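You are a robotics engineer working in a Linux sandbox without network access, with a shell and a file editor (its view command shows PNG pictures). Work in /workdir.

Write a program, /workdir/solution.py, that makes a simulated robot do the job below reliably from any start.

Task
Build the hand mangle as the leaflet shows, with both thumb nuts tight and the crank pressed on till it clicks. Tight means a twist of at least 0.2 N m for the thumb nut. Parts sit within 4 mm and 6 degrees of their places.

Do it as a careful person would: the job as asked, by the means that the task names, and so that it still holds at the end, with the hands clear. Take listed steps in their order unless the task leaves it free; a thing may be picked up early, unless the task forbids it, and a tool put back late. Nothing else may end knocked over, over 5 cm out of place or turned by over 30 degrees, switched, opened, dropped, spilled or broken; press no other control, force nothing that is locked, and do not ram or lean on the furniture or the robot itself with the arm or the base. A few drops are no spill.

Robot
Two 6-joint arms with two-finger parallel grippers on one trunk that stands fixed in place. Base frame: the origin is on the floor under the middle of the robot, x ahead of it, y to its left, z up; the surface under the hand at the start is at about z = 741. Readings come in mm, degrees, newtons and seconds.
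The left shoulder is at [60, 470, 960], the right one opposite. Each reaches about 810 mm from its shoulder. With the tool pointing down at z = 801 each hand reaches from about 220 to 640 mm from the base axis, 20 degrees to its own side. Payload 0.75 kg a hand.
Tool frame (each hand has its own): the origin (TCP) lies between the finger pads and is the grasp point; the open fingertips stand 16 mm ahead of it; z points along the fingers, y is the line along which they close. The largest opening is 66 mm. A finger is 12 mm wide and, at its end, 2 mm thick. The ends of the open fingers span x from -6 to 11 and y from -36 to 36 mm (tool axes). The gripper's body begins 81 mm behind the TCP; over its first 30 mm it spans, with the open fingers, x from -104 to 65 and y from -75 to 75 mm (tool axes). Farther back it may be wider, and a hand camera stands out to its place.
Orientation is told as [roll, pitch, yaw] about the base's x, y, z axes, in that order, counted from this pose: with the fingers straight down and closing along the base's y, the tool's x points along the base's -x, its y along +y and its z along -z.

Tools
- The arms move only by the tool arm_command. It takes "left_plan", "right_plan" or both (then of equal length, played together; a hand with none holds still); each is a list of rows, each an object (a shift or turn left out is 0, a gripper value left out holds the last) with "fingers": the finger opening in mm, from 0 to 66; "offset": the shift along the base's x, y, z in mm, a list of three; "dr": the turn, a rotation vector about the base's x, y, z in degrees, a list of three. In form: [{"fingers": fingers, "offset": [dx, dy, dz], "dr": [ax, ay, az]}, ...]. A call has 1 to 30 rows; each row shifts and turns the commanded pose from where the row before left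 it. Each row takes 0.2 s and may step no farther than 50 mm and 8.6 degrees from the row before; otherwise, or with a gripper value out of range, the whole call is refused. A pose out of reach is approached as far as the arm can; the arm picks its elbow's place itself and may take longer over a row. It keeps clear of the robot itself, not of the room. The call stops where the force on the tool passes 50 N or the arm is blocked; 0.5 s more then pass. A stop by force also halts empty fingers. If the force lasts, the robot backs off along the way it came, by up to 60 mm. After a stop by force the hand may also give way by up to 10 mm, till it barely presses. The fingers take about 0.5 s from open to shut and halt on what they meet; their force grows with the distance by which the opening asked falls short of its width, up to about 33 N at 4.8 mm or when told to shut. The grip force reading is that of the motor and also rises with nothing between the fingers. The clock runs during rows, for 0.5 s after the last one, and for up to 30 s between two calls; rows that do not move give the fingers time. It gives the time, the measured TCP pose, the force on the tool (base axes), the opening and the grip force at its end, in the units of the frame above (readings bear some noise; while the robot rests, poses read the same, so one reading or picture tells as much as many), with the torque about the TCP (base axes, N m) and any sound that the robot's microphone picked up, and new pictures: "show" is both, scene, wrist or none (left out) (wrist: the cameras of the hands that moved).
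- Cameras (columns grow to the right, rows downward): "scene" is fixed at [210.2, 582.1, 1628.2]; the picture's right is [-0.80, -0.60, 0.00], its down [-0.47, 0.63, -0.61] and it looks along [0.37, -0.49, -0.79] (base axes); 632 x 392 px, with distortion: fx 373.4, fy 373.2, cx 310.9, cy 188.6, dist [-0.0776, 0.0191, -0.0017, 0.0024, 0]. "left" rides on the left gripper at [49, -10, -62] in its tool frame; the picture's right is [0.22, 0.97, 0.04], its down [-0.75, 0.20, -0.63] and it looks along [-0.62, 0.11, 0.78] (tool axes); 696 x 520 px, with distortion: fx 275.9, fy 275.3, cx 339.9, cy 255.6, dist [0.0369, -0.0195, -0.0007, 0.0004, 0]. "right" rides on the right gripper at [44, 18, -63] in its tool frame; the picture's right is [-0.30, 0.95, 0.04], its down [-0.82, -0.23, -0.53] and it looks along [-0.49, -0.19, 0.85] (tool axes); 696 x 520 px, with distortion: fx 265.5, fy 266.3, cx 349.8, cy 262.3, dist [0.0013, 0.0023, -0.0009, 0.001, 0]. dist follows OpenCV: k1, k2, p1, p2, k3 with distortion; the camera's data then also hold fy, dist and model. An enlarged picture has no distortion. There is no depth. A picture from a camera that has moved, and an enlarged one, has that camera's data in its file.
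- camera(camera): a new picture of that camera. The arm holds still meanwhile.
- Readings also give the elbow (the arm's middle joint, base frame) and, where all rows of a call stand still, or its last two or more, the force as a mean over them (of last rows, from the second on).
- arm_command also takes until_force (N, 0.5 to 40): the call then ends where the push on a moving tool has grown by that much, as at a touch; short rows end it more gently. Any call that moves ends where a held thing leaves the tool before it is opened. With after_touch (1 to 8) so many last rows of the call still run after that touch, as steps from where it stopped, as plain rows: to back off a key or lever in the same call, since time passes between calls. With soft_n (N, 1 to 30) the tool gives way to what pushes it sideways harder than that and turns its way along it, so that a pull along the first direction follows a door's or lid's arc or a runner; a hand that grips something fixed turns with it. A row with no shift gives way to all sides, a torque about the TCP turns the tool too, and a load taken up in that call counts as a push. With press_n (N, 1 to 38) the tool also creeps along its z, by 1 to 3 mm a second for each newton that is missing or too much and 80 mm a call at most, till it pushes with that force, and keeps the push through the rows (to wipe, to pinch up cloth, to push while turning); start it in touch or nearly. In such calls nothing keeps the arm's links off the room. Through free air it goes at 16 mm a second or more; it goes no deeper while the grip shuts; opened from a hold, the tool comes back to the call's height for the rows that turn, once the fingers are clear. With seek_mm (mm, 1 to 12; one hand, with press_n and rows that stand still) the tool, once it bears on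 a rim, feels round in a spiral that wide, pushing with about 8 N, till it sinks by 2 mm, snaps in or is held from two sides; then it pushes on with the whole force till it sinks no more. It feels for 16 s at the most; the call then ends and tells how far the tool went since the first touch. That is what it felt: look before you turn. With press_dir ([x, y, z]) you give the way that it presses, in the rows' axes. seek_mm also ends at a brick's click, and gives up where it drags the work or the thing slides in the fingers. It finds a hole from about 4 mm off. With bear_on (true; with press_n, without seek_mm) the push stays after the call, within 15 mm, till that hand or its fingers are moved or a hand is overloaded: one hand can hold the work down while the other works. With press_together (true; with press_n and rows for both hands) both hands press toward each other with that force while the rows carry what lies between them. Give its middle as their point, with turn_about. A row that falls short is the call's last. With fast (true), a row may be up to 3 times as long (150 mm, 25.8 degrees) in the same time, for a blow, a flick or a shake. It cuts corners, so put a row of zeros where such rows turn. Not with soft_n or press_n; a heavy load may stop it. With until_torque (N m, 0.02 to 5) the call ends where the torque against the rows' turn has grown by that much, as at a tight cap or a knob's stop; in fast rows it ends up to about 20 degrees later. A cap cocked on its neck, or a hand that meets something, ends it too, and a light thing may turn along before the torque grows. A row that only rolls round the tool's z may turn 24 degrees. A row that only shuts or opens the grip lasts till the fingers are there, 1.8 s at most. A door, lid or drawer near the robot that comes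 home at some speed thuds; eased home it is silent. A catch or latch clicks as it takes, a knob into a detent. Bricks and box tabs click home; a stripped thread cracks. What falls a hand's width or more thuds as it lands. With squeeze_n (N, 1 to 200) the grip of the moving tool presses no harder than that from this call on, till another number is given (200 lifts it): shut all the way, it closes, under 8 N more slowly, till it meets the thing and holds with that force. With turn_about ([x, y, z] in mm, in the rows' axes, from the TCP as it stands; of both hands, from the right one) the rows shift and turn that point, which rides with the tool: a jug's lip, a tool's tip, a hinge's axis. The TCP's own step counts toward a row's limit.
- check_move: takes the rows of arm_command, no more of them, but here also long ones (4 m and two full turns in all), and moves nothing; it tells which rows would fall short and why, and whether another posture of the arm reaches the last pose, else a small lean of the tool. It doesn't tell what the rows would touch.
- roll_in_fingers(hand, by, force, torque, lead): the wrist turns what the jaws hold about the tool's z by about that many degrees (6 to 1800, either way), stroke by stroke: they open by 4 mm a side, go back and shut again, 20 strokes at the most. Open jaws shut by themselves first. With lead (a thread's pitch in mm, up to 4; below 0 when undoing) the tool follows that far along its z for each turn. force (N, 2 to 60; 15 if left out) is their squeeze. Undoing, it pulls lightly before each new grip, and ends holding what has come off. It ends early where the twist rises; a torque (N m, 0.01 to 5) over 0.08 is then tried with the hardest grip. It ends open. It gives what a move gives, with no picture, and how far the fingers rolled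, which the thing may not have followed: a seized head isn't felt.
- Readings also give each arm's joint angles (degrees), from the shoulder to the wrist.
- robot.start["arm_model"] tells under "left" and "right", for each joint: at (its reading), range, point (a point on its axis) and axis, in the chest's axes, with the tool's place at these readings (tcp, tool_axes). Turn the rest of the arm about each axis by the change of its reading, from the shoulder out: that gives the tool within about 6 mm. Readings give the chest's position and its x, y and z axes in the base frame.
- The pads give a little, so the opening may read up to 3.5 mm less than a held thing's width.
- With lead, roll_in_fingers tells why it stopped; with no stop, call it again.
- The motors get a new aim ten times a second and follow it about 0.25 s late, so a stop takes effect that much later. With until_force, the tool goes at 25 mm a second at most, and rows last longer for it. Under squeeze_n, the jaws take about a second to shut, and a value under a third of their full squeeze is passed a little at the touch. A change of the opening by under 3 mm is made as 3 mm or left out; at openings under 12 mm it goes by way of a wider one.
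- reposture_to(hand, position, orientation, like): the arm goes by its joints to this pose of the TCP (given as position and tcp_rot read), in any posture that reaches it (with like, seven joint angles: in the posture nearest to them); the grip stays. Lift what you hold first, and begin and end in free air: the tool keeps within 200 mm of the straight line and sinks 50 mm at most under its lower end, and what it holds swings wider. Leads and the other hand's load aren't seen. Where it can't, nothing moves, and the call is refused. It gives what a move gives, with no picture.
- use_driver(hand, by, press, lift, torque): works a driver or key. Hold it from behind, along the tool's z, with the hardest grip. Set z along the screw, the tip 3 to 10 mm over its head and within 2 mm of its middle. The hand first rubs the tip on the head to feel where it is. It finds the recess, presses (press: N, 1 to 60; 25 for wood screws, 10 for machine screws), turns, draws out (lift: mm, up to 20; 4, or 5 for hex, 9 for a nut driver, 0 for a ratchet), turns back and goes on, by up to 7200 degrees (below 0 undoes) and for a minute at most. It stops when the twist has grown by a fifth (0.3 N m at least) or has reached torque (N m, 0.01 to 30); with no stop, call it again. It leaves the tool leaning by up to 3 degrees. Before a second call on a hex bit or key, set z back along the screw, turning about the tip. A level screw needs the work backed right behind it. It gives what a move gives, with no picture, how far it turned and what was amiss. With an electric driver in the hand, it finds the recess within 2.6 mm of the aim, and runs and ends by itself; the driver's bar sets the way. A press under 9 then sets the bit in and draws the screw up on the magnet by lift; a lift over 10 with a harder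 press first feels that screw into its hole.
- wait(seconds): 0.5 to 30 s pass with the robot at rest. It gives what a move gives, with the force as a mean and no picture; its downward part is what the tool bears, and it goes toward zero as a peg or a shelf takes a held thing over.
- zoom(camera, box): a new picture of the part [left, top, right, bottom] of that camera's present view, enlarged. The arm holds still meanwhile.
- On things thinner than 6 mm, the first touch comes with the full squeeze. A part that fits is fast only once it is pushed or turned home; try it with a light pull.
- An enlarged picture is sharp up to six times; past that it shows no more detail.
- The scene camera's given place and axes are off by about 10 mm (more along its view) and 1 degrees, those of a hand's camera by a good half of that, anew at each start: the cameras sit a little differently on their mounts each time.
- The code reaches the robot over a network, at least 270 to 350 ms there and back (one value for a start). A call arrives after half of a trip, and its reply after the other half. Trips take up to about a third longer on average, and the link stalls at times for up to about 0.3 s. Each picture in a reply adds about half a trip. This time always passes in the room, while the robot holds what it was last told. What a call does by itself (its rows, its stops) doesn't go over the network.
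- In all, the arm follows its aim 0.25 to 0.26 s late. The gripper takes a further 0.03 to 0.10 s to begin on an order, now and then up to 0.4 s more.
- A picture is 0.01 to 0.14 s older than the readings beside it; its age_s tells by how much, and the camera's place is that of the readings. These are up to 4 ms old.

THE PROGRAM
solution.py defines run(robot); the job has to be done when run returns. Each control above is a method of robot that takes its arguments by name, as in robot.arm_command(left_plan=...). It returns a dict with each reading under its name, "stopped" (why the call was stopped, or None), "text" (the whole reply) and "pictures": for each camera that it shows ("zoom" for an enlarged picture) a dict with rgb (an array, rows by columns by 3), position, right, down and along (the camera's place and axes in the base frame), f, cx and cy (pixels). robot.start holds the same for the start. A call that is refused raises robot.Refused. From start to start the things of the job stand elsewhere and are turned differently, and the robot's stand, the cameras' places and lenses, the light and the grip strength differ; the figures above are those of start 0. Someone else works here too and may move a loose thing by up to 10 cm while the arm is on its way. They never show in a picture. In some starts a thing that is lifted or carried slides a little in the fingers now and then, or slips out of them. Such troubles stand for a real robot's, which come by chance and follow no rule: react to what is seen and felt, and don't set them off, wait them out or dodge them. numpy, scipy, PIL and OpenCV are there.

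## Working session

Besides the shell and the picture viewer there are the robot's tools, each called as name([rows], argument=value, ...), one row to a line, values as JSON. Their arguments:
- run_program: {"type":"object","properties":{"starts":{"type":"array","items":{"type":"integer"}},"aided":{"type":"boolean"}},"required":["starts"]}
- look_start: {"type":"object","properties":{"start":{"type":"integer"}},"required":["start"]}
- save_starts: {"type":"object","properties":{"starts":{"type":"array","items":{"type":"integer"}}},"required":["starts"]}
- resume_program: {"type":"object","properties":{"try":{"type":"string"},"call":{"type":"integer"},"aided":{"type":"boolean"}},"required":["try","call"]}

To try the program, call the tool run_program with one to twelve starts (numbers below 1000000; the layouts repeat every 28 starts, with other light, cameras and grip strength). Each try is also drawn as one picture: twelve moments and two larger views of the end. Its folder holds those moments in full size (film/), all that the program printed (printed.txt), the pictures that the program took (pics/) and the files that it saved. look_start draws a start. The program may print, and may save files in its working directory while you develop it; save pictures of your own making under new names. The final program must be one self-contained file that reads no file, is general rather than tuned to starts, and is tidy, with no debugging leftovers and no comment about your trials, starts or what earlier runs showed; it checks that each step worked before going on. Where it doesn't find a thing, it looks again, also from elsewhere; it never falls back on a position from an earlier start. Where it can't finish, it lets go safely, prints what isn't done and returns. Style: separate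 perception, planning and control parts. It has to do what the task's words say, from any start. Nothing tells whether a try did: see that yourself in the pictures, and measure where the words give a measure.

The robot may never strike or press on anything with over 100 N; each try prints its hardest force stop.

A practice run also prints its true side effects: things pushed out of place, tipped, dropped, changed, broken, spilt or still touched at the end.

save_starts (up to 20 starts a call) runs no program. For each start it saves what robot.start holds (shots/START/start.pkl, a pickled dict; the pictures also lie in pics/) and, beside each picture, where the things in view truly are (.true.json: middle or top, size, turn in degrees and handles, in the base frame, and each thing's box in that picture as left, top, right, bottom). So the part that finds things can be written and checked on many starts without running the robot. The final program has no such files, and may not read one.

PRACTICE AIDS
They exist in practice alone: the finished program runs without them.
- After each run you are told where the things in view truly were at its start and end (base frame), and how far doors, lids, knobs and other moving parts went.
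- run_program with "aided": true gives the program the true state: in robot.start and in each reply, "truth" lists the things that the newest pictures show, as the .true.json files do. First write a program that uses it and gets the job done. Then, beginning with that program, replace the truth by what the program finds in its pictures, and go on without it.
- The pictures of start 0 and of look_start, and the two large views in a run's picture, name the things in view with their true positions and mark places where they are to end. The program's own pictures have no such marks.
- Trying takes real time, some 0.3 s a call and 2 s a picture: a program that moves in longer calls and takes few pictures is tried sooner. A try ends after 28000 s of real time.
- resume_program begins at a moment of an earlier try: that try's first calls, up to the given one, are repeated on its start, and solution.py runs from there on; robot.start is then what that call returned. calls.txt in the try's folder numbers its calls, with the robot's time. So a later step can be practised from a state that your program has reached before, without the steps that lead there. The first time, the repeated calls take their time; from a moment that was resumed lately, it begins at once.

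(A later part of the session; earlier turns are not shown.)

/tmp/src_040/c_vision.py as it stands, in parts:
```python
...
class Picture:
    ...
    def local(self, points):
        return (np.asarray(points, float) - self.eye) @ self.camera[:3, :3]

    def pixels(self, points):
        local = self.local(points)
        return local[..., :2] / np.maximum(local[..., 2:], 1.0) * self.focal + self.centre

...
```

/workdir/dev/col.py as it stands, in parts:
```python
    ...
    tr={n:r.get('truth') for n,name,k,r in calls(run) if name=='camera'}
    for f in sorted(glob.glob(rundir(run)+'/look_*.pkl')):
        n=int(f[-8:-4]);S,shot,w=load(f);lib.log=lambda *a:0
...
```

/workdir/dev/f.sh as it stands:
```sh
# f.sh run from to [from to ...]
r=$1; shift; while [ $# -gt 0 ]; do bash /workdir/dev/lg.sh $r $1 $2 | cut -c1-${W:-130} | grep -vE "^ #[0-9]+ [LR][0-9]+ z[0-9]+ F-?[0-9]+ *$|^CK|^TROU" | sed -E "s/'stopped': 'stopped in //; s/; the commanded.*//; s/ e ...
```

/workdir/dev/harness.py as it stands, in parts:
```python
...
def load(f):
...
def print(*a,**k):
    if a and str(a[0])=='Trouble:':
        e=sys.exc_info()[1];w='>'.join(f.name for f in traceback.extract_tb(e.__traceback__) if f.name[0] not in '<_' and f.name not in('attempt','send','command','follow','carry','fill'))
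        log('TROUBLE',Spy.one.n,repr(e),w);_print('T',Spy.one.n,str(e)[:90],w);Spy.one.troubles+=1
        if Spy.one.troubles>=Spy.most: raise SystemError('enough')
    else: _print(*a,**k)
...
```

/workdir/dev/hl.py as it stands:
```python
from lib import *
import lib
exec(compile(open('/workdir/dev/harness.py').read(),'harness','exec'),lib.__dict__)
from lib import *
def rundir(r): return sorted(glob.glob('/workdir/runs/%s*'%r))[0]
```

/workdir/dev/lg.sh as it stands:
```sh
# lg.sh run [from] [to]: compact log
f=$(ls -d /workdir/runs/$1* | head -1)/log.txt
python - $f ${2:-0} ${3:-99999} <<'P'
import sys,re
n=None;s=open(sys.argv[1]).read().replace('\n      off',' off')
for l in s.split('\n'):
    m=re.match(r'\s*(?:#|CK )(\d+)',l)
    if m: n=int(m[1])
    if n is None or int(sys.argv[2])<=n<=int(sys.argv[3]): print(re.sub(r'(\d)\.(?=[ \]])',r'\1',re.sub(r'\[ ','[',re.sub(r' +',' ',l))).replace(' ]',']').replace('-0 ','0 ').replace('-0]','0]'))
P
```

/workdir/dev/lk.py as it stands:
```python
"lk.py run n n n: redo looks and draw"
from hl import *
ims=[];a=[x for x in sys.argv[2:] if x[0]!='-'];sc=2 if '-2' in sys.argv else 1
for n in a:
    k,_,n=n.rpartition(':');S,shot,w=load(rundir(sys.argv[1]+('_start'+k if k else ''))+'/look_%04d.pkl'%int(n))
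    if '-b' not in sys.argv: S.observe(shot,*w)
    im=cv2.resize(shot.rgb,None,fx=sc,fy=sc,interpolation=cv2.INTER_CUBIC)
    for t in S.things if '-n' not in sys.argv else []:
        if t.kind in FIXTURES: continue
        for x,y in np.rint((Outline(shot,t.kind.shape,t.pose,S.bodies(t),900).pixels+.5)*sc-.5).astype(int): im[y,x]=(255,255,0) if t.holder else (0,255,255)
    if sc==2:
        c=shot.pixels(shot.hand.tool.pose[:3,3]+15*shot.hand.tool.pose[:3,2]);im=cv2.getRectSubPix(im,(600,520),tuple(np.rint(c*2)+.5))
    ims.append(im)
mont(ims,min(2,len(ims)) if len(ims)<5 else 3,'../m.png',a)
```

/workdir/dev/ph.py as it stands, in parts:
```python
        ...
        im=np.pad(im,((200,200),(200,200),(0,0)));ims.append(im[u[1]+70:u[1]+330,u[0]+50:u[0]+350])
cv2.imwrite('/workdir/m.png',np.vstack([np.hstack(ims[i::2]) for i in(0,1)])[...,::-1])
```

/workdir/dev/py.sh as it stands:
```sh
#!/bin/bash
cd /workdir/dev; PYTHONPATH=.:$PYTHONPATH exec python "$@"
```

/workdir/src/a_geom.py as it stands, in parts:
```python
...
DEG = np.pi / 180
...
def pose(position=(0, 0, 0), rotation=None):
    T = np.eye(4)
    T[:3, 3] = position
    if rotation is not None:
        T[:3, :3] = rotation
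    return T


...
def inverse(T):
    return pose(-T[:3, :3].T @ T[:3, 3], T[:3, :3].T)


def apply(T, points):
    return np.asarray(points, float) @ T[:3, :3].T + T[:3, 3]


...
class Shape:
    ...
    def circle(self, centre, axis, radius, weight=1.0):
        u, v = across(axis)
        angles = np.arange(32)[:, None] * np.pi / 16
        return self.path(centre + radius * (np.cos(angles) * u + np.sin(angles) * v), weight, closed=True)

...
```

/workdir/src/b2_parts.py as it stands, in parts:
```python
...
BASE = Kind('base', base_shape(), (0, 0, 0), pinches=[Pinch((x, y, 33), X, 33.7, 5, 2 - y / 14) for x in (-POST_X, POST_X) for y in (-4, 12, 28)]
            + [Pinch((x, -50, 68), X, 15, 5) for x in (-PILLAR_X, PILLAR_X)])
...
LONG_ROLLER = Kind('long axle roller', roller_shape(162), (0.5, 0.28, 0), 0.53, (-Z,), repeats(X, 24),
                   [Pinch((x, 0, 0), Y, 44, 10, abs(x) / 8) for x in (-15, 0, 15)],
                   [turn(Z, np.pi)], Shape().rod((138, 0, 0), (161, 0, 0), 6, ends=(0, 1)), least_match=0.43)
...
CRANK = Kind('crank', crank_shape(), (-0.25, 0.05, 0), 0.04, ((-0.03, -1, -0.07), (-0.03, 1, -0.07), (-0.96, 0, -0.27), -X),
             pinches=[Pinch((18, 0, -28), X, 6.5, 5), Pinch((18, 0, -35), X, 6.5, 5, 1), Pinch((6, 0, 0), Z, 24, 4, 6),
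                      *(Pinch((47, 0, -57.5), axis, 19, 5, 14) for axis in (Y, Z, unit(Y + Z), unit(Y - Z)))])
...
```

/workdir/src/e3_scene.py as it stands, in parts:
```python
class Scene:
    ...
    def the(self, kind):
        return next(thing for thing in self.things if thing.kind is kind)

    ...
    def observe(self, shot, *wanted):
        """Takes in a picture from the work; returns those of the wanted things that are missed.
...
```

```bash
cd /workdir/dev; bash lg.sh 062_start114 985 1030 | grep -E "arrived|miss|PUT|PICK|heard|TROU" | cut -c1-135 | uniq; W=140 bash f.sh 062_start114 815 823 841 847;  python lk.py 062 114:819 114:821 114:843 114:845 2>&1 | tail -1; sleep 1; ls ../m.png
```

```text
 miss 2.4 h 4.8 2.1,-0.1,0.6
 miss 0.4 h 4.8 -0.2,0.1,0.1
 arrived False h 7.0 [7 2.6 -1.5 -0.8 -0.1 1.3]
 arrived True h 4.4 [4.4 -1.4 -0.4 -0.3 -0.6 -0.5]
 arrived True h -0.9 [-0.9 0.8 -0.8 -0.3 -0.2 -0.3]
 #1011 R4 z810 F-8 {'heard': 'snap'} 
 arrived True h -1.8 [-1.9 -3 0.3 -0.1 -0.2 -0.5]
 #817 base 84/103 | crank* 73>74/285 | red 88/124 | beech 90/62 | black 94/28
 #818 R6 z847 F0 offR 1.4,-0.8,0.5
 #819 base 85/81 | crank* 76/283 | red 88/113 | beech 87/55 | black 91/84
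 miss 1.4 h 4.6 1.1,-0.1,0.7
 #820 R2 z845 F2 off 1.7,-5.1,-0.7 r1.1
 #821 base 86/76 | crank* 75>78/285 | red 90/91 | beech 88/28 | black 92/86
 arrived False h 12.0 [12 1.7 0.5 -0.7 -0.9 0.1]
 #822 R14 z843 F-8 off 0.5,-2.2,-2.7
 #823 base 86/80 | crank* 76>77/285 | red 89/91 | beech 85/30 | black 93/95
 arrived False h 10.7 [10.7 -1 -0.4 -0.1 -0.5 0.2]

 #841 base 87/80 | crank* 74>75/282 | red 90/106 | beech 82/54 | black 95/59
 miss 0.3 h 4.3 0.1,-0.0,0.2
 #842 R2 z846 F2 off 0.9,-2.8,-0.1 r0.8
 #843 R2 z844 F4 off 3.8,-11.8,-1.6 r2.0
 #844 base 87/70 | crank* 68>76/298 d1.1,1.7 | red 89/96 | beech 81/42 | black 95/70
 arrived False h 7.9 [7.8 5.1 -1.9 -1 -2.7 1.2]
 #845 R14 z846 F-7 off 3.3,-6.4,-2.6 r1.3
 #846 base 88/69 | crank* 70>75/284 d0.5,1.6 | red 89/102 | beech 80/47 | black 96/75
 arrived False h 10.2 [10.2 -0.4 -0.5 -1.5 -1 -2]
 #847 R14 z846 F-8 off 3.3,-5.6,-2.4 r1.3

FileNotFoundError: [Errno 2] No such file or directory: '/workdir/runs/062_start114/look_0843.pkl'ls: cannot access '../m.png': No such file or directory
```

```bash
cd /workdir/dev; cat > /tmp/t1.py <<'EOF'
from hl import *
lib.log=lambda *a:None
ims=[]
for n in (819,821,844,846,852,1001,1005,1009):
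    f=[f for f in sorted(glob.glob(rundir('062_start114')+'/look_*.pkl')) if int(f[-8:-4])>=n][0]
    S,shot,w=load(f);S.observe(shot,*w);c=S.the(CRANK);r=S.the(LONG_ROLLER)
    u=shot.pixels(c.pose[None,:3,3])[0];im=cv2.resize(cv2.getRectSubPix(np.uint8(255*(shot.rgb/255.)**.6),(170,170),tuple(map(float,u))),(340,340))[...,::-1].copy()
    a=np.linspace(0,6.28,30)
    for x in (134,150,161):
        for p in shot.pixels(apply(r.pose,np.c_[x+0*a,6*np.cos(a),6*np.sin(a)])): cv2.circle(im,tuple(np.int32((p-u)*2+170)),0,(255,255,0))
    cv2.putText(im,f[-8:-4],(3,15),0,.5,(0,255,255));ims.append(im);print(f[-8:-4],r.local[:3,3],(inverse(S.the(BASE).pose)@c.pose)[:3,3],np.arctan2(-(inverse(S.the(BASE).pose)@c.pose)[1,2],(inverse(S.the(BASE).pose)@c.pose)[2,2])/DEG)
cv2.imwrite('/workdir/m.png',np.vstack([np.hstack(ims[:4]),np.hstack(ims[4:])]))
EOF
./py.sh /tmp/t1.py
```

```text
0819 [ 1.2  6.1 77.5] [167.2   6.2  79.3] 120.09379947676923
0821 [ 1.2  6.1 77.5] [161.9   7.   77.4] 119.28476450802121
0844 [ 1.1  6.  77.6] [159.1   6.3  79.3] 109.81938394328465
0846 [ 1.1  6.  77.6] [159.3   6.2  76.6] 118.48560666890172
0852 [ 1.1  6.  77.6] [158.3   4.8  73.5] 118.96838488046906
1001 [-1.9  5.1 77.3] [167.2   6.4  78.7] 59.75560618922739
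1006 [-1.9  5.2 77.2] [157.1   7.4  76.1] 59.27773604663918
1010 [-1.8  5.5 77.2] [148.4   6.5  76.5] 59.834659795794266
```

View /workdir/m.png

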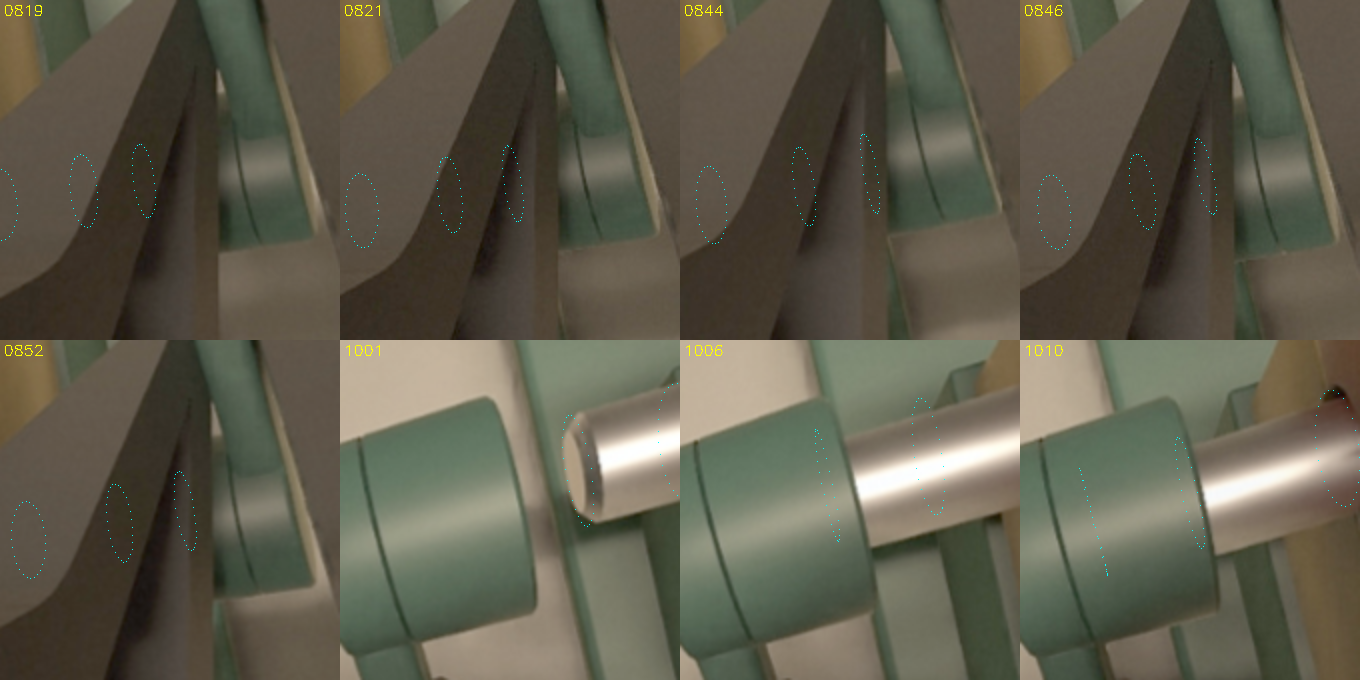

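```bash
cd /workdir; wc -l src/*.py; awk 'length>150{print FILENAME": "FNR}' src/*.py; diff -r src src_bak_0930 | head -150
```

```text
   266 src/a_geom.py
   149 src/b1_robot.py
   313 src/b2_parts.py
   260 src/c_vision.py
   118 src/d_estimate.py
   190 src/e2_hand.py
   364 src/e3_scene.py
   119 src/e_detect.py
   170 src/f1_plan.py
   368 src/f2_plan.py
   102 src/f3_route.py
    89 src/g1_servo.py
   143 src/g2_arm.py
   424 src/h1_skills.py
    68 src/h2_fasten.py
   241 src/i_job.py
  3384 total
diff -r src/e2_hand.py src_bak_0930/e2_hand.py
110,114d109
<     def coloured(self, colour):
<         """For each pixel, how nearly it has a kind's colour, up to 1."""
<         red, green, blue = np.moveaxis(np.log(self.rgb + 8.0) - self.hand.paint, 2, 0)
<         return np.exp(-0.5 * norm((np.dstack([green, red - green, blue - green]) - colour) / (0.6, 0.2, 0.2), axis=2) ** 2)
< 
diff -r src/e3_scene.py src_bak_0930/e3_scene.py
199c199
<         self.take_stock(shots, (0, 0, 2, 3))
---
>         self.take_stock(shots, (0, 0, 2))
297,298c297
<         taken = any(solid.distance(apply(T, shape.core)).min() < -2 or norm(solid.ball[0] - pivot) < 8 for solid in screens)
<         if taken or off_colour > 0.85 - least:
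---
>         if off_colour > 0.85 - least or any(solid.distance(apply(T, shape.core)).min() < -2 for solid in screens):
302c301
<         if fits[0].count < 30 or fits[0].match - off_colour < least - 0.12:
---
>         if fits[0].match - off_colour < least - 0.12:
315d313
<         With 3 it goes by colour, and tries the thing on every side.
324,326c322,323
<         weights = field.agreement((shot.coloured(kind.colour) for shot in field.pictures), 16) if effort == 3 else 1
<         for number, down in enumerate([kind.downs[:1], kind.downs, [*kind.downs, *kind.slants()], (-Z, Z, X, -X, Y, -Y)][effort]):
<             aslant = effort == 2 and number >= len(kind.downs)
---
>         for number, down in enumerate([kind.downs[:1], kind.downs, [*kind.downs, *kind.slants()]][effort]):
>             aslant = number >= len(kind.downs)
330c327
<             for score, T in field.scan(shape, kind.rest(down), kind.span(down), heights, tries, taken, weights):
---
>             for score, T in field.scan(shape, kind.rest(down), kind.span(down), heights, tries, taken):
340c337
<         return [solid for solid in solids if effort != 2 or solid.box[1][2] > self.level + PLATE + 4]
---
>         return [solid for solid in solids if effort < 2 or solid.box[1][2] > self.level + PLATE + 4]
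350c347
<                 if (kind is SHORT_ROLLER and LONG_ROLLER in self.missing()) or (kind in FIXTURES and effort == 3):
---
>                 if kind is SHORT_ROLLER and LONG_ROLLER in self.missing():
363c360
<         T = field.scan(TABLE.shape, shift(y=-350), 2 * np.pi, weights=field.around(near, 110))[0][1]
---
>         T = field.scan(TABLE.shape, shift(y=-350), 2 * np.pi, near=(near, 110))[0][1]
diff -r src/e_detect.py src_bak_0930/e_detect.py
44,61d43
<     def _mean(self, images, height):
<         """The mean of weighted images in the slice at some height; their last channel is the weight."""
<         total = np.zeros((*self.size[::-1], images[0].shape[2]), np.float32)
<         for picture, image in zip(self.pictures, images):
<             corner = np.r_[self.low, self.table + height] - picture.eye
<             homography = picture.lens @ picture.camera[:3, :3].T @ np.c_[self.cell * X, self.cell * Y, corner]
<             total += cv2.warpPerspective(image, homography, tuple(self.size), flags=cv2.INTER_LINEAR | cv2.WARP_INVERSE_MAP)
<         return total[..., :-1] / (total[..., -1:] + 0.05 * total[..., -1].max() + 1e-6)
< 
<     def agreement(self, marks, height):
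<         """For each cell of a slice, how far the pictures agree in marking it, as a share of the most."""
<         mean = self._mean([np.float32(np.dstack([mark * image[..., 3], image[..., 3]])) for mark, image in zip(marks, self.images)], height)
<         mean = cv2.GaussianBlur(mean, (0, 0), 5 / self.cell)
<         return mean / (mean.max() + 1e-6)
< 
<     def around(self, centre, radius):
<         return norm(self.low + self.cell * np.indices(self.size).T - centre[:2], axis=2) < radius
< 
64c46,52
<             self._slices[level] = np.rint(200 * self._mean(self.images, level * self.LEVEL)).astype(np.int16)
---
>             total = np.zeros((self.size[1], self.size[0], 4), np.float32)
>             for picture, image in zip(self.pictures, self.images):
>                 corner = np.r_[self.low, self.table + level * self.LEVEL] - picture.eye
>                 homography = picture.lens @ picture.camera[:3, :3].T @ np.c_[self.cell * X, self.cell * Y, corner]
>                 total += cv2.warpPerspective(image, homography, tuple(self.size), flags=cv2.INTER_LINEAR | cv2.WARP_INVERSE_MAP)
>             mean = total[..., :3] / (total[..., 3:] + 0.05 * total[..., 3].max() + 1e-6)
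>             self._slices[level] = np.rint(200 * mean).astype(np.int16)
86c74
<     def scan(self, shape, rest, span, heights=(0,), count=1, taken=(), weights=1):
---
>     def scan(self, shape, rest, span, heights=(0,), count=1, taken=(), near=None):
89c77
<         It is turned within the span and lies in no taken solid; the cells may have weights.
---
>         It is turned within the span, lies in no taken solid, and within near (a centre and a radius) if that is given.
110c98,99
<         best = np.ascontiguousarray(best * weights, np.int16)
---
>         if near:
>             best[norm(self.low + self.cell * np.indices(self.size).T - near[0][:2], axis=2) > near[1]] = 0
```

```bash
cd /workdir; cat dev/hl.py | head -60; cat dev/py.sh; cat dev/mk.py; ls runs | tail -14; ls runs/062_start114 | head -30
```

```text
from lib import *
import lib
exec(compile(open('/workdir/dev/harness.py').read(),'harness','exec'),lib.__dict__)
from lib import *
def rundir(r): return sorted(glob.glob('/workdir/runs/%s*'%r))[0]
#!/bin/bash
cd /workdir/dev; PYTHONPATH=.:$PYTHONPATH exec python "$@"
"mk.py script.py [checkpoint]: builds a practice solution.py"
import sys,glob
src='\n\n'.join(open(f).read() for f in sorted(glob.glob('/workdir/src/*.py')))
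ck=glob.glob('/workdir/runs/%s*/ck_%04d.pkl'%(sys.argv[2],int(sys.argv[3])))[0] if len(sys.argv)>2 else None
s=src+'\n'+open('/workdir/dev/harness.py').read()+'\n'+open(sys.argv[1]).read()+'\ndef run(robot): harness(robot,script,%r)\n'%ck
compile(s,'s','exec');open('/workdir/solution.py','w').write(s)
060_start99
061_start104
062_start112
062_start113
062_start114
062_start115
062_start116
062_start117
062_start118
062_start120
062_start121
062_start122
062_start124
062_start125
calls.pkl
calls.txt
ck_0000.pkl
ck_0036.pkl
ck_0052.pkl
ck_0067.pkl
ck_0105.pkl
ck_0131.pkl
ck_0161.pkl
ck_0190.pkl
ck_0206.pkl
ck_0246.pkl
ck_0278.pkl
ck_0304.pkl
ck_0336.pkl
ck_0378.pkl
ck_0405.pkl
ck_0437.pkl
ck_0470.pkl
ck_0497.pkl
ck_0524.pkl
ck_0550.pkl
ck_0578.pkl
ck_0602.pkl
ck_0626.pkl
ck_0650.pkl
ck_0722.pkl
ck_0792.pkl
ck_0872.pkl
ck_0938.pkl
```

```bash
cd /workdir; cat src/e3_scene.py
```

```text
class Scene:
    """The hands, the table and the things on it."""

    FLOOR = errors(0.3, 0.1)
    LOW, HIGH = np.array([190, -720]), np.array([840, 640])

    def __init__(self, start):
        self.estimate = Estimate()
        self.hands = {name: Hand(name, start, self.estimate) for name in ('left', 'right')}
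        self.top = self.estimate.add(Frame(None, shift(z=741)), errors((0, 0, 10), (0.1, 0.1, 0)))
        self.things = []

    @property
    def level(self):
        return self.top.pose[2, 3]

    def the(self, kind):
        return next(thing for thing in self.things if thing.kind is kind)

    def other(self, hand):
        return next(other for other in self.hands.values() if other is not hand)

    def part_in(self, seat):
        return next((thing for thing in self.things if thing.seat is seat), None)

    def lying(self):
        return [thing for thing in self.things if thing.loose and not thing.holder]

    def missing(self):
        return list((Counter(STOCK) - Counter(thing.kind for thing in self.things)).elements())

    def add(self, kind, T, doubt):
        self.things.append(self.estimate.add(Thing(kind, self.top, T), doubt))
        return self.things[-1]

    def solids(self, *without):
        return [solid for thing in self.things if thing not in without for solid in thing.solids]

    def bodies(self, *without):
        """The solids that stand out from the table and the boards."""
        return [solid for thing in self.things if thing not in without for solid in thing.solids[thing.kind in FLOORS:]]

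    def unsettle(self, thing, share):
        """Allows for a thing having moved by a share of its leeway."""
        self.estimate.loosen({thing: share}, thing.middle, thing.leeway())

    def sway(self):
        """Allows for the base having been nudged, and for the posts having swayed about their places with the parts on them."""
        base = self.the(BASE)
        self.unsettle(base, 0.05)
        stack = {thing: apply(thing.local, thing.kind.shape.vertices) for thing in self.things if thing.seat}
        for side in (-1, 1):
            shares = {thing: (0.5 + side * points[:, 0].mean() / (2 * POST_X)) * points[:, 2].max() / POST_TOP for thing, points in stack.items()}
            self.estimate.loosen(shares, base.middle, freedom(base.middle, (1.5, 1.5, 0)))
        for thing in stack:
            self.unsettle(thing, 0.1)
            if thing.kind not in (NUT, CRANK):
                place = base.pose @ thing.kind.alike(thing.seat.place, thing.local)
                self.estimate.absorb(thing, base, Fit(place, thing.middle, np.diag(errors(6, 6) ** -2)), errors())

    def ground(self, thing):
        """Takes in that a loose thing rests on the table or on a board, where it lies nearly so and isn't on a peg."""
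        kind, middle, points = thing.kind, thing.middle, apply(thing.pose, thing.kind.shape.vertices)
        shadow = points * (1, 1, 0) + (self.level + 1) * Z
        on_board = np.any([self.the(board).solids[0].distance(shadow) < 0 for board in BOARDS], 0).mean()
        rise = self.level + BOARD * on_board + apply(kind.rest(kind.downs[0]), kind.shape.middle)[2] - middle[2]
        if 0 < on_board < 1 or thing.tilt > 10 * DEG or abs(rise) > 9 or kind is CRANK or (kind is WASHER and on_board):
            rise = max(self.level + BOARD * (on_board == 1) - points[:, 2].min() - 0.5, 0)
        if rise:
            self.estimate.absorb(thing, self.top, Fit(shift(z=rise) @ thing.pose, middle, np.diag(errors(2 * Z))), errors())

    def grasp(self, hand, thing, grip, pinch):
        """From now on the thing moves with the hand."""
        thing.origin = thing.origin if thing.holder else thing.pose
        self.estimate.hand_over(thing, hand.tool)
        hand.held, hand.grip, hand.pinch, hand.wedged, thing.holder, thing.seat = thing, grip, pinch, True, hand, None
        self.unsettle(thing, 0.3)
        self.square(hand)

    def square(self, hand):
        """Once the fingers have closed to its width, they have squared and centred the held thing."""
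        thing = hand.held
        if hand.wedged and hand.opening < hand.pinch.width + 2:
            skew, touch = hand.skew, apply(thing.local @ hand.grip, (PAD_MIDDLE, 0, FINGERTIP - hand.pinch.depth))
            thing.local = shift(y=-touch[1]) @ turn(unit(np.cross((thing.local @ hand.grip)[:3, 1], Y)), skew, touch) @ thing.local
            self.unsettle(thing, min(skew / (8 * DEG), 1.3))
            hand.wedged = False

    def release(self, hand, T, seat=None):
        """From now on the held thing rests near this pose, on the table or in a seat."""
        thing = hand.held
        self.estimate.hand_over(thing, self.the(BASE) if seat else self.top)
        hand.held, thing.holder, thing.seat = None, None, seat
        thing.local, thing.lift = inverse(thing.parent.pose) @ T, max(thing.lift, seat.way[2] if seat else 0)
        self.unsettle(thing, 0.4)

    def drop(self, hand):
        """Notes that the held thing has fallen out of a hand: back to where it was taken, or to somewhere on the table below."""
        thing = hand.held
        thing.missed = norm((thing.pose - thing.origin)[:2, 3]) > 12
        self.release(hand, shift(*thing.middle[:2], self.level) @ thing.kind.rest(thing.kind.downs[0]) if thing.missed else thing.origin)

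    def refit(self, shot, thing, least=20, jumpy=False):
        """Corrects the estimate if a picture shows a thing, and returns the fit, or None if it is out of view.

        A jumpy thing is also looked for within its leeway.
        """
        kind, pivot, camera = thing.kind, thing.middle, shot.hand.camera
        giver = thing.holder.solids if thing.holder is self.other(shot.hand) else []
        with shot.moment():
            screens = self._in_the_way(self.bodies(thing) + giver, [shot], pivot, kind.shape.radius)
            basis = 1.3 * self.estimate.freedom(thing, camera, pivot)
            fit = fit_pose([shot], kind.shape, thing.pose, pivot, basis, screens)
            if fit.count < least:
                return None
            if jumpy and fit.match < 0.8 and (kind is not BASE or fit.count > 95):
                wide = np.c_[basis, thing.leeway()]
                other = fit_pose([shot], kind.shape, thing.pose, pivot, np.linalg.cholesky(wide @ wide.T), screens, 4)
                enough = 0.7 * fit.count if kind.shown_by(fit) else min(0.7 * fit.count, 60)
                if other.count > enough and other.match > max(fit.match + 0.08, kind.least_match + 0.04):
                    self.unsettle(thing, 1)
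                    fit = other
            if kind.shown_by(fit):
                shot.fits[thing] = fit.placed(inverse(shot.camera))
                self.estimate.absorb(thing, camera, fit, self.FLOOR)
        return fit

    def reconsider(self, shots, thing):
        """Tries the other poses that a thing may have; returns True if one of them is taken for being clearly better."""
        shape, poses = thing.kind.shape, [thing.pose, *thing.guises()]
        if len(poses) == 1:
            return False
        screens = self._in_the_way(self.bodies(thing), shots, thing.middle, 2 * shape.radius)
        pivots = [apply(T, shape.middle) for T in poses]
        fits = [fit_pose(shots, shape, T, pivot, freedom(pivot, 4, 4), screens) for T, pivot in zip(poses, pivots)]
        merits = self._merits(shots, thing.kind, fits, screens) * [fit.count / (fit.count + 20) for fit in fits]
        best = fits[merits.argmax()]
        if merits.max() < merits[0] + 0.1 or best.match < max(fits[0].match, thing.kind.least_match + 0.1):
            return False
        thing.local = inverse(thing.parent.pose) @ best.pose
        self.estimate.fade(thing, 0, errors(2, 3))
        return True

    def observe(self, shot, *wanted):
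        """Takes in a picture from the work; returns those of the wanted things that are missed.

        The base is judged together with the parts on it.
        """
        hand, base = shot.hand, self.the(BASE)
        if hand.held:
            self.square(hand)
            self.unsettle(hand.held, 0.8 if hand.wedged else 0.1)
        near = [thing for thing in self.things if thing.kind not in FLAT and norm(thing.skin - hand.tool.pose[:3, 3], axis=1).min() < 110]
        evidence = 0.0
        for thing in dict.fromkeys([base, *wanted, *near]):
            if thing in wanted and thing in self.lying():
                self.reconsider([shot], thing)
            fit = self.refit(shot, thing, 60 if thing is base else 20, thing in wanted)
            if fit and thing in wanted and not thing.kind.shown_by(fit) and self.reconsider([shot], thing):
                fit = self.refit(shot, thing)
            if not fit:
                continue
            if thing in wanted and thing is not base:
                thing.missed = not thing.kind.shown_by(fit)
                if thing in self.lying() and not thing.missed:
                    self.ground(thing)
            elif thing.loose:
                thing.missed |= fit.count > 150 and fit.match < 0.25
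            else:
                evidence += fit.count * (fit.match - thing.kind.least_match)
        base.missed = evidence < -20
        return [thing for thing in wanted if thing.missed]

    def stays(self, shots, thing):
        """Whether most of the best pictures show a thing in its place."""
        self.unsettle(thing, 0.2)
        views = sorted(shots, key=lambda shot: -shot.sight(thing.kind.shape, thing.pose))[:4]
        if thing.seat:
            self.reconsider(views, thing)
        fits = [self.refit(shot, thing) for shot in views]
        return sum(1 if thing.kind.shown_by(fit) else -1 for fit in fits if fit) >= 0

    def recheck(self, shots):
        """Finds the base and the loose things again; returns the parts that were not in their places."""
        base = self.the(BASE)
        if not self.stays(shots, base):
            field = EdgeField(shots, self.LOW, self.HIGH, self.level, 4)
            base.local = inverse(self.top.pose) @ field.scan(BASE.shape, np.eye(4), 2 * np.pi)[0][1]
            self.unsettle(base, 1)
            if not self.stays(shots, base):
                raise Lost("the base isn't to be seen")
        gone = [thing for thing in self.lying() if thing.missed or not self.stays(shots, thing)]
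        return self.find_anew(shots, gone) + [thing for thing in self.things if thing.seat and thing.missed]

    def find_anew(self, shots, gone):
        """Searches the table for these things, and returns them as they are found; one that shows nowhere is kept where it was."""
        self.things = [thing for thing in self.things if thing not in gone]
        known = len(self.things)
        self.take_stock(shots, (0, 0, 2, 3))
        for thing in gone:
            if thing.kind in self.missing():
                self.things.append(thing)
        for thing in self.lying():
            self.ground(thing)
        return self.things[known:]

    def explore(self, shots):
        """Finds everything for the first time."""
        self.things = []
        self.calibrate(shots)
        self.take_stock(shots, (0, 0, 1))
        if set(self.missing()) & set(BOARDS):
            self.things = []
            raise Lost("a board isn't to be seen")
        self.settle(shots)
        self.find_table(shots)

    def settle(self, shots):
        """Works the estimate out anew from the fits in pictures of a scene that stood still."""
        for _ in range(2):
            self.estimate.restart()
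            for shot in shots:
                with shot.moment():
                    for thing, fit in shot.fits.items():
                        self.estimate.absorb(thing, shot.hand.camera, fit.placed(shot.camera), self.FLOOR)
                        shot.renew()
            for thing in self.lying():
                self.ground(thing)
        for shot in shots:
            shot.renew()

    def calibrate(self, shots):
        """Finds the base, and from its many views how far the arms' readings are off."""
        shape = BASE.shape
        ahead = upright(*(self.LOW + self.HIGH) / 2, self.level, np.pi / 2)
        for first in sorted(shots, key=lambda shot: -shot.sight(shape, ahead)):
            T = EdgeField([first], self.LOW, self.HIGH, self.level, 5).scan(shape, np.eye(4), 2 * np.pi)[0][1]
            fit = fit_pose([first], shape, T, T[:3, 3], freedom(T[:3, 3], 12, 3))
            if fit.match > 0.62:
                break
        else:
            raise Trouble("the base isn't to be seen")
        base = self.add(BASE, upright(*fit.pose[:2, 3], self.level, yaw_of(fit.pose)), errors((40, 40, 0), (0, 0, 8)))
        for shot in sorted(shots, key=lambda shot: (shot is not first, -shot.sight(shape, base.pose))):
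            self.refit(shot, base, 60)
        self.settle(shots)
        for hand in self.hands.values():
            own = [shot for shot in shots if shot.hand is hand and shot.fits]
            if len(own) < 4:
                raise Trouble(f'the {hand.name} camera shows the base too seldom')
            hand.paint = self._tint(own, apply(base.pose, shape.core))

    @staticmethod
    def _tint(shots, points, screens=()):
        tints = []
        for shot in shots:
            seen = shot.shows(points, screens)
            if seen.mean() > 0.4:
                tints.append(np.log(np.median(shot.sample(shot.rgb, shot.pixels(points[seen])), 0) + 8) - shot.hand.paint)
        return np.median(tints, 0) if tints else np.full(3, np.nan)

    def _off_colour(self, shots, kind, T, screens):
        """What to take off a fit's match for a colour that isn't the kind's."""
        red, green, blue = self._tint(shots, apply(T, kind.shape.core), screens)
        if kind.colour is None or np.isnan(green):
            return 0.0
        return 0.02 * max(0.0, norm((np.r_[green, red - green, blue - green] - kind.colour) / (0.3, 0.12, 0.16)) ** 2 - 4)

    @staticmethod
    def _in_the_way(solids, shots, centre, radius):
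        """The solids that may hide something of a ball from these pictures."""
        centres = np.reshape([solid.ball[0] for solid in solids], (-1, 3))
        radii = np.array([solid.ball[1] for solid in solids])
        near = np.zeros(len(solids), bool)
        for shot in shots:
            line = centre - shot.eye
            share = np.clip((centres - shot.eye) @ line / (line @ line), 0, 1)
            near |= norm(shot.eye + share[:, None] * line - centres, axis=1) < radii + radius
        return list(itertools.compress(solids, near))

    @staticmethod
    def _merits(shots, kind, fits, screens):
        """The matches of rival fits; among the best ones, the kind's mark adds or takes off."""
        merits = np.array([fit.match for fit in fits])
        for number in np.flatnonzero(merits > merits.max() - 0.15) if kind.mark else ():
            T, pivot = fits[number].pose, fits[number].pivot
            mark = refine_pose(shots, kind.mark, T, T, pivot, freedom(pivot, 0.2, 20 / kind.shape.radius), screens + kind.shape.placed(T), (3,))
            merits[number] += (mark.match - 0.3) * mark.count / (mark.count + 10)
        return merits

    def _try_out(self, shots, kind, T, others, least, aslant):
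        """The fit of a kind of thing near a pose, turned round as it fits best, and its merit; aslant, colour and height are less sure."""
        shape, pivot = kind.shape, apply(T, kind.shape.middle)
        shots = sorted(shots, key=lambda shot: -shot.sight(shape, T))[:5]
        screens = self._in_the_way(others, shots, pivot, shape.radius)
        off_colour = (0.3 if aslant else 1) * self._off_colour(shots, kind, T, screens)
        taken = any(solid.distance(apply(T, shape.core)).min() < -2 or norm(solid.ball[0] - pivot) < 8 for solid in screens)
        if taken or off_colour > 0.85 - least:
            return None, 0.0
        basis = freedom(pivot, (4, 4, 0), (0, 0, 2)) if kind in FLAT else freedom(pivot, (2, 2, 3 if aslant else 1.2), min(6, 200 / shape.radius))
        fits = [fit_pose(shots, shape, T, pivot, basis, screens, 1)]
        if fits[0].count < 30 or fits[0].match - off_colour < least - 0.12:
            return None, 0.0
        fits += [fit_pose(shots, shape, fits[0].pose @ likeness, pivot, basis / 2, screens, 0) for likeness in kind.likenesses]
        merits = self._merits(shots, kind, fits, screens) - off_colour - [0.2 * ((fit.pose @ inverse(T))[2, 2] < 0.5) for fit in fits]
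        best = fits[merits.argmax()]
        unmarked = kind is LONG_ROLLER and merits.max() < best.match - off_colour + 0.08
        return (None, 0.0) if unmarked or best.match - off_colour < least else (best, merits.max())

    def search(self, field, kind, effort):
        """The best fit of a kind of thing where no known thing is, or None.

        With an effort of 1 it tries more places and all the ways in which the thing can lie, and is content with less.
        With 2 it also tries how the thing may have fallen onto or against others.
        With 3 it goes by colour, and tries the thing on every side.
        """
        boards = [thing for thing in self.things if thing.kind in BOARDS]
        shape, others = kind.shape, self.bodies(*(boards if kind in (POST, WASHER) else ()))
        if kind in BOARDS:
            others = [board.solids[0] for board in boards]
        heights = (0,) if kind in FLAT else (0, BOARD, PEG) if kind is WASHER else (0, BOARD, PLATE) if effort > 1 else (0, BOARD)
        least = 0.15 if kind in FIXTURES else kind.least_match - 0.03 if effort or shape.radius > 60 else 0.62
        best, most = None, 0.0
        weights = field.agreement((shot.coloured(kind.colour) for shot in field.pictures), 16) if effort == 3 else 1
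        for number, down in enumerate([kind.downs[:1], kind.downs, [*kind.downs, *kind.slants()], (-Z, Z, X, -X, Y, -Y)][effort]):
            aslant = effort == 2 and number >= len(kind.downs)
            if aslant and best and most > 1.25:
                break
            tries, taken = 16 if effort and not number else 4, [] if aslant else self._standing_out(others, effort)
            for score, T in field.scan(shape, kind.rest(down), kind.span(down), heights, tries, taken, weights):
                score -= 0.1 * bool(number) + 0.05 * aslant
                if score + 0.8 + 0.4 * bool(kind.mark) > most:
                    fit, merit = self._try_out(field.pictures, kind, T, others, least + 0.03 * aslant, aslant)
                    if fit and score + merit > most:
                        best, most = fit, score + merit
        return best

    def _standing_out(self, solids, effort):
        """The solids on which no thing is looked for."""
        return [solid for solid in solids if effort != 2 or solid.box[1][2] > self.level + PLATE + 4]

    def take_stock(self, shots, efforts):
        """Adds what the pictures show of the missing things; the short roller is the one that isn't the long one."""
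        for effort in efforts:
            if not self.missing():
                break
            fine = EdgeField(shots, self.LOW, self.HIGH, self.level, known=self._standing_out(self.bodies(), effort))
            coarse = fine.regridded((100, -800), (1000, 800), 4)
            for kind in self.missing():
                if (kind is SHORT_ROLLER and LONG_ROLLER in self.missing()) or (kind in FIXTURES and effort == 3):
                    continue
                fit = self.search(coarse if kind.shape.radius > 120 else fine, kind, effort)
                if fit:
                    fixed = kind in FIXTURES
                    doubt = errors((8, 8, 0), (0, 0, 2)) if fixed else errors(2, min(4, 100 / kind.shape.radius))
                    thing = self.add(kind, fit.pose, doubt)
                    for shot in sorted(shots, key=lambda shot: -shot.sight(kind.shape, fit.pose))[:0 if fixed else 5]:
                        self.refit(shot, thing)

    def find_table(self, shots):
        field = EdgeField(shots, (100, -850), (1000, 850), self.level, 5, self.solids())
        near = np.mean([self.the(kind).middle for kind in BOARDS], 0) + 130 * X
        T = field.scan(TABLE.shape, shift(y=-350), 2 * np.pi, weights=field.around(near, 110))[0][1]
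        self.add(TABLE, T, errors())
```

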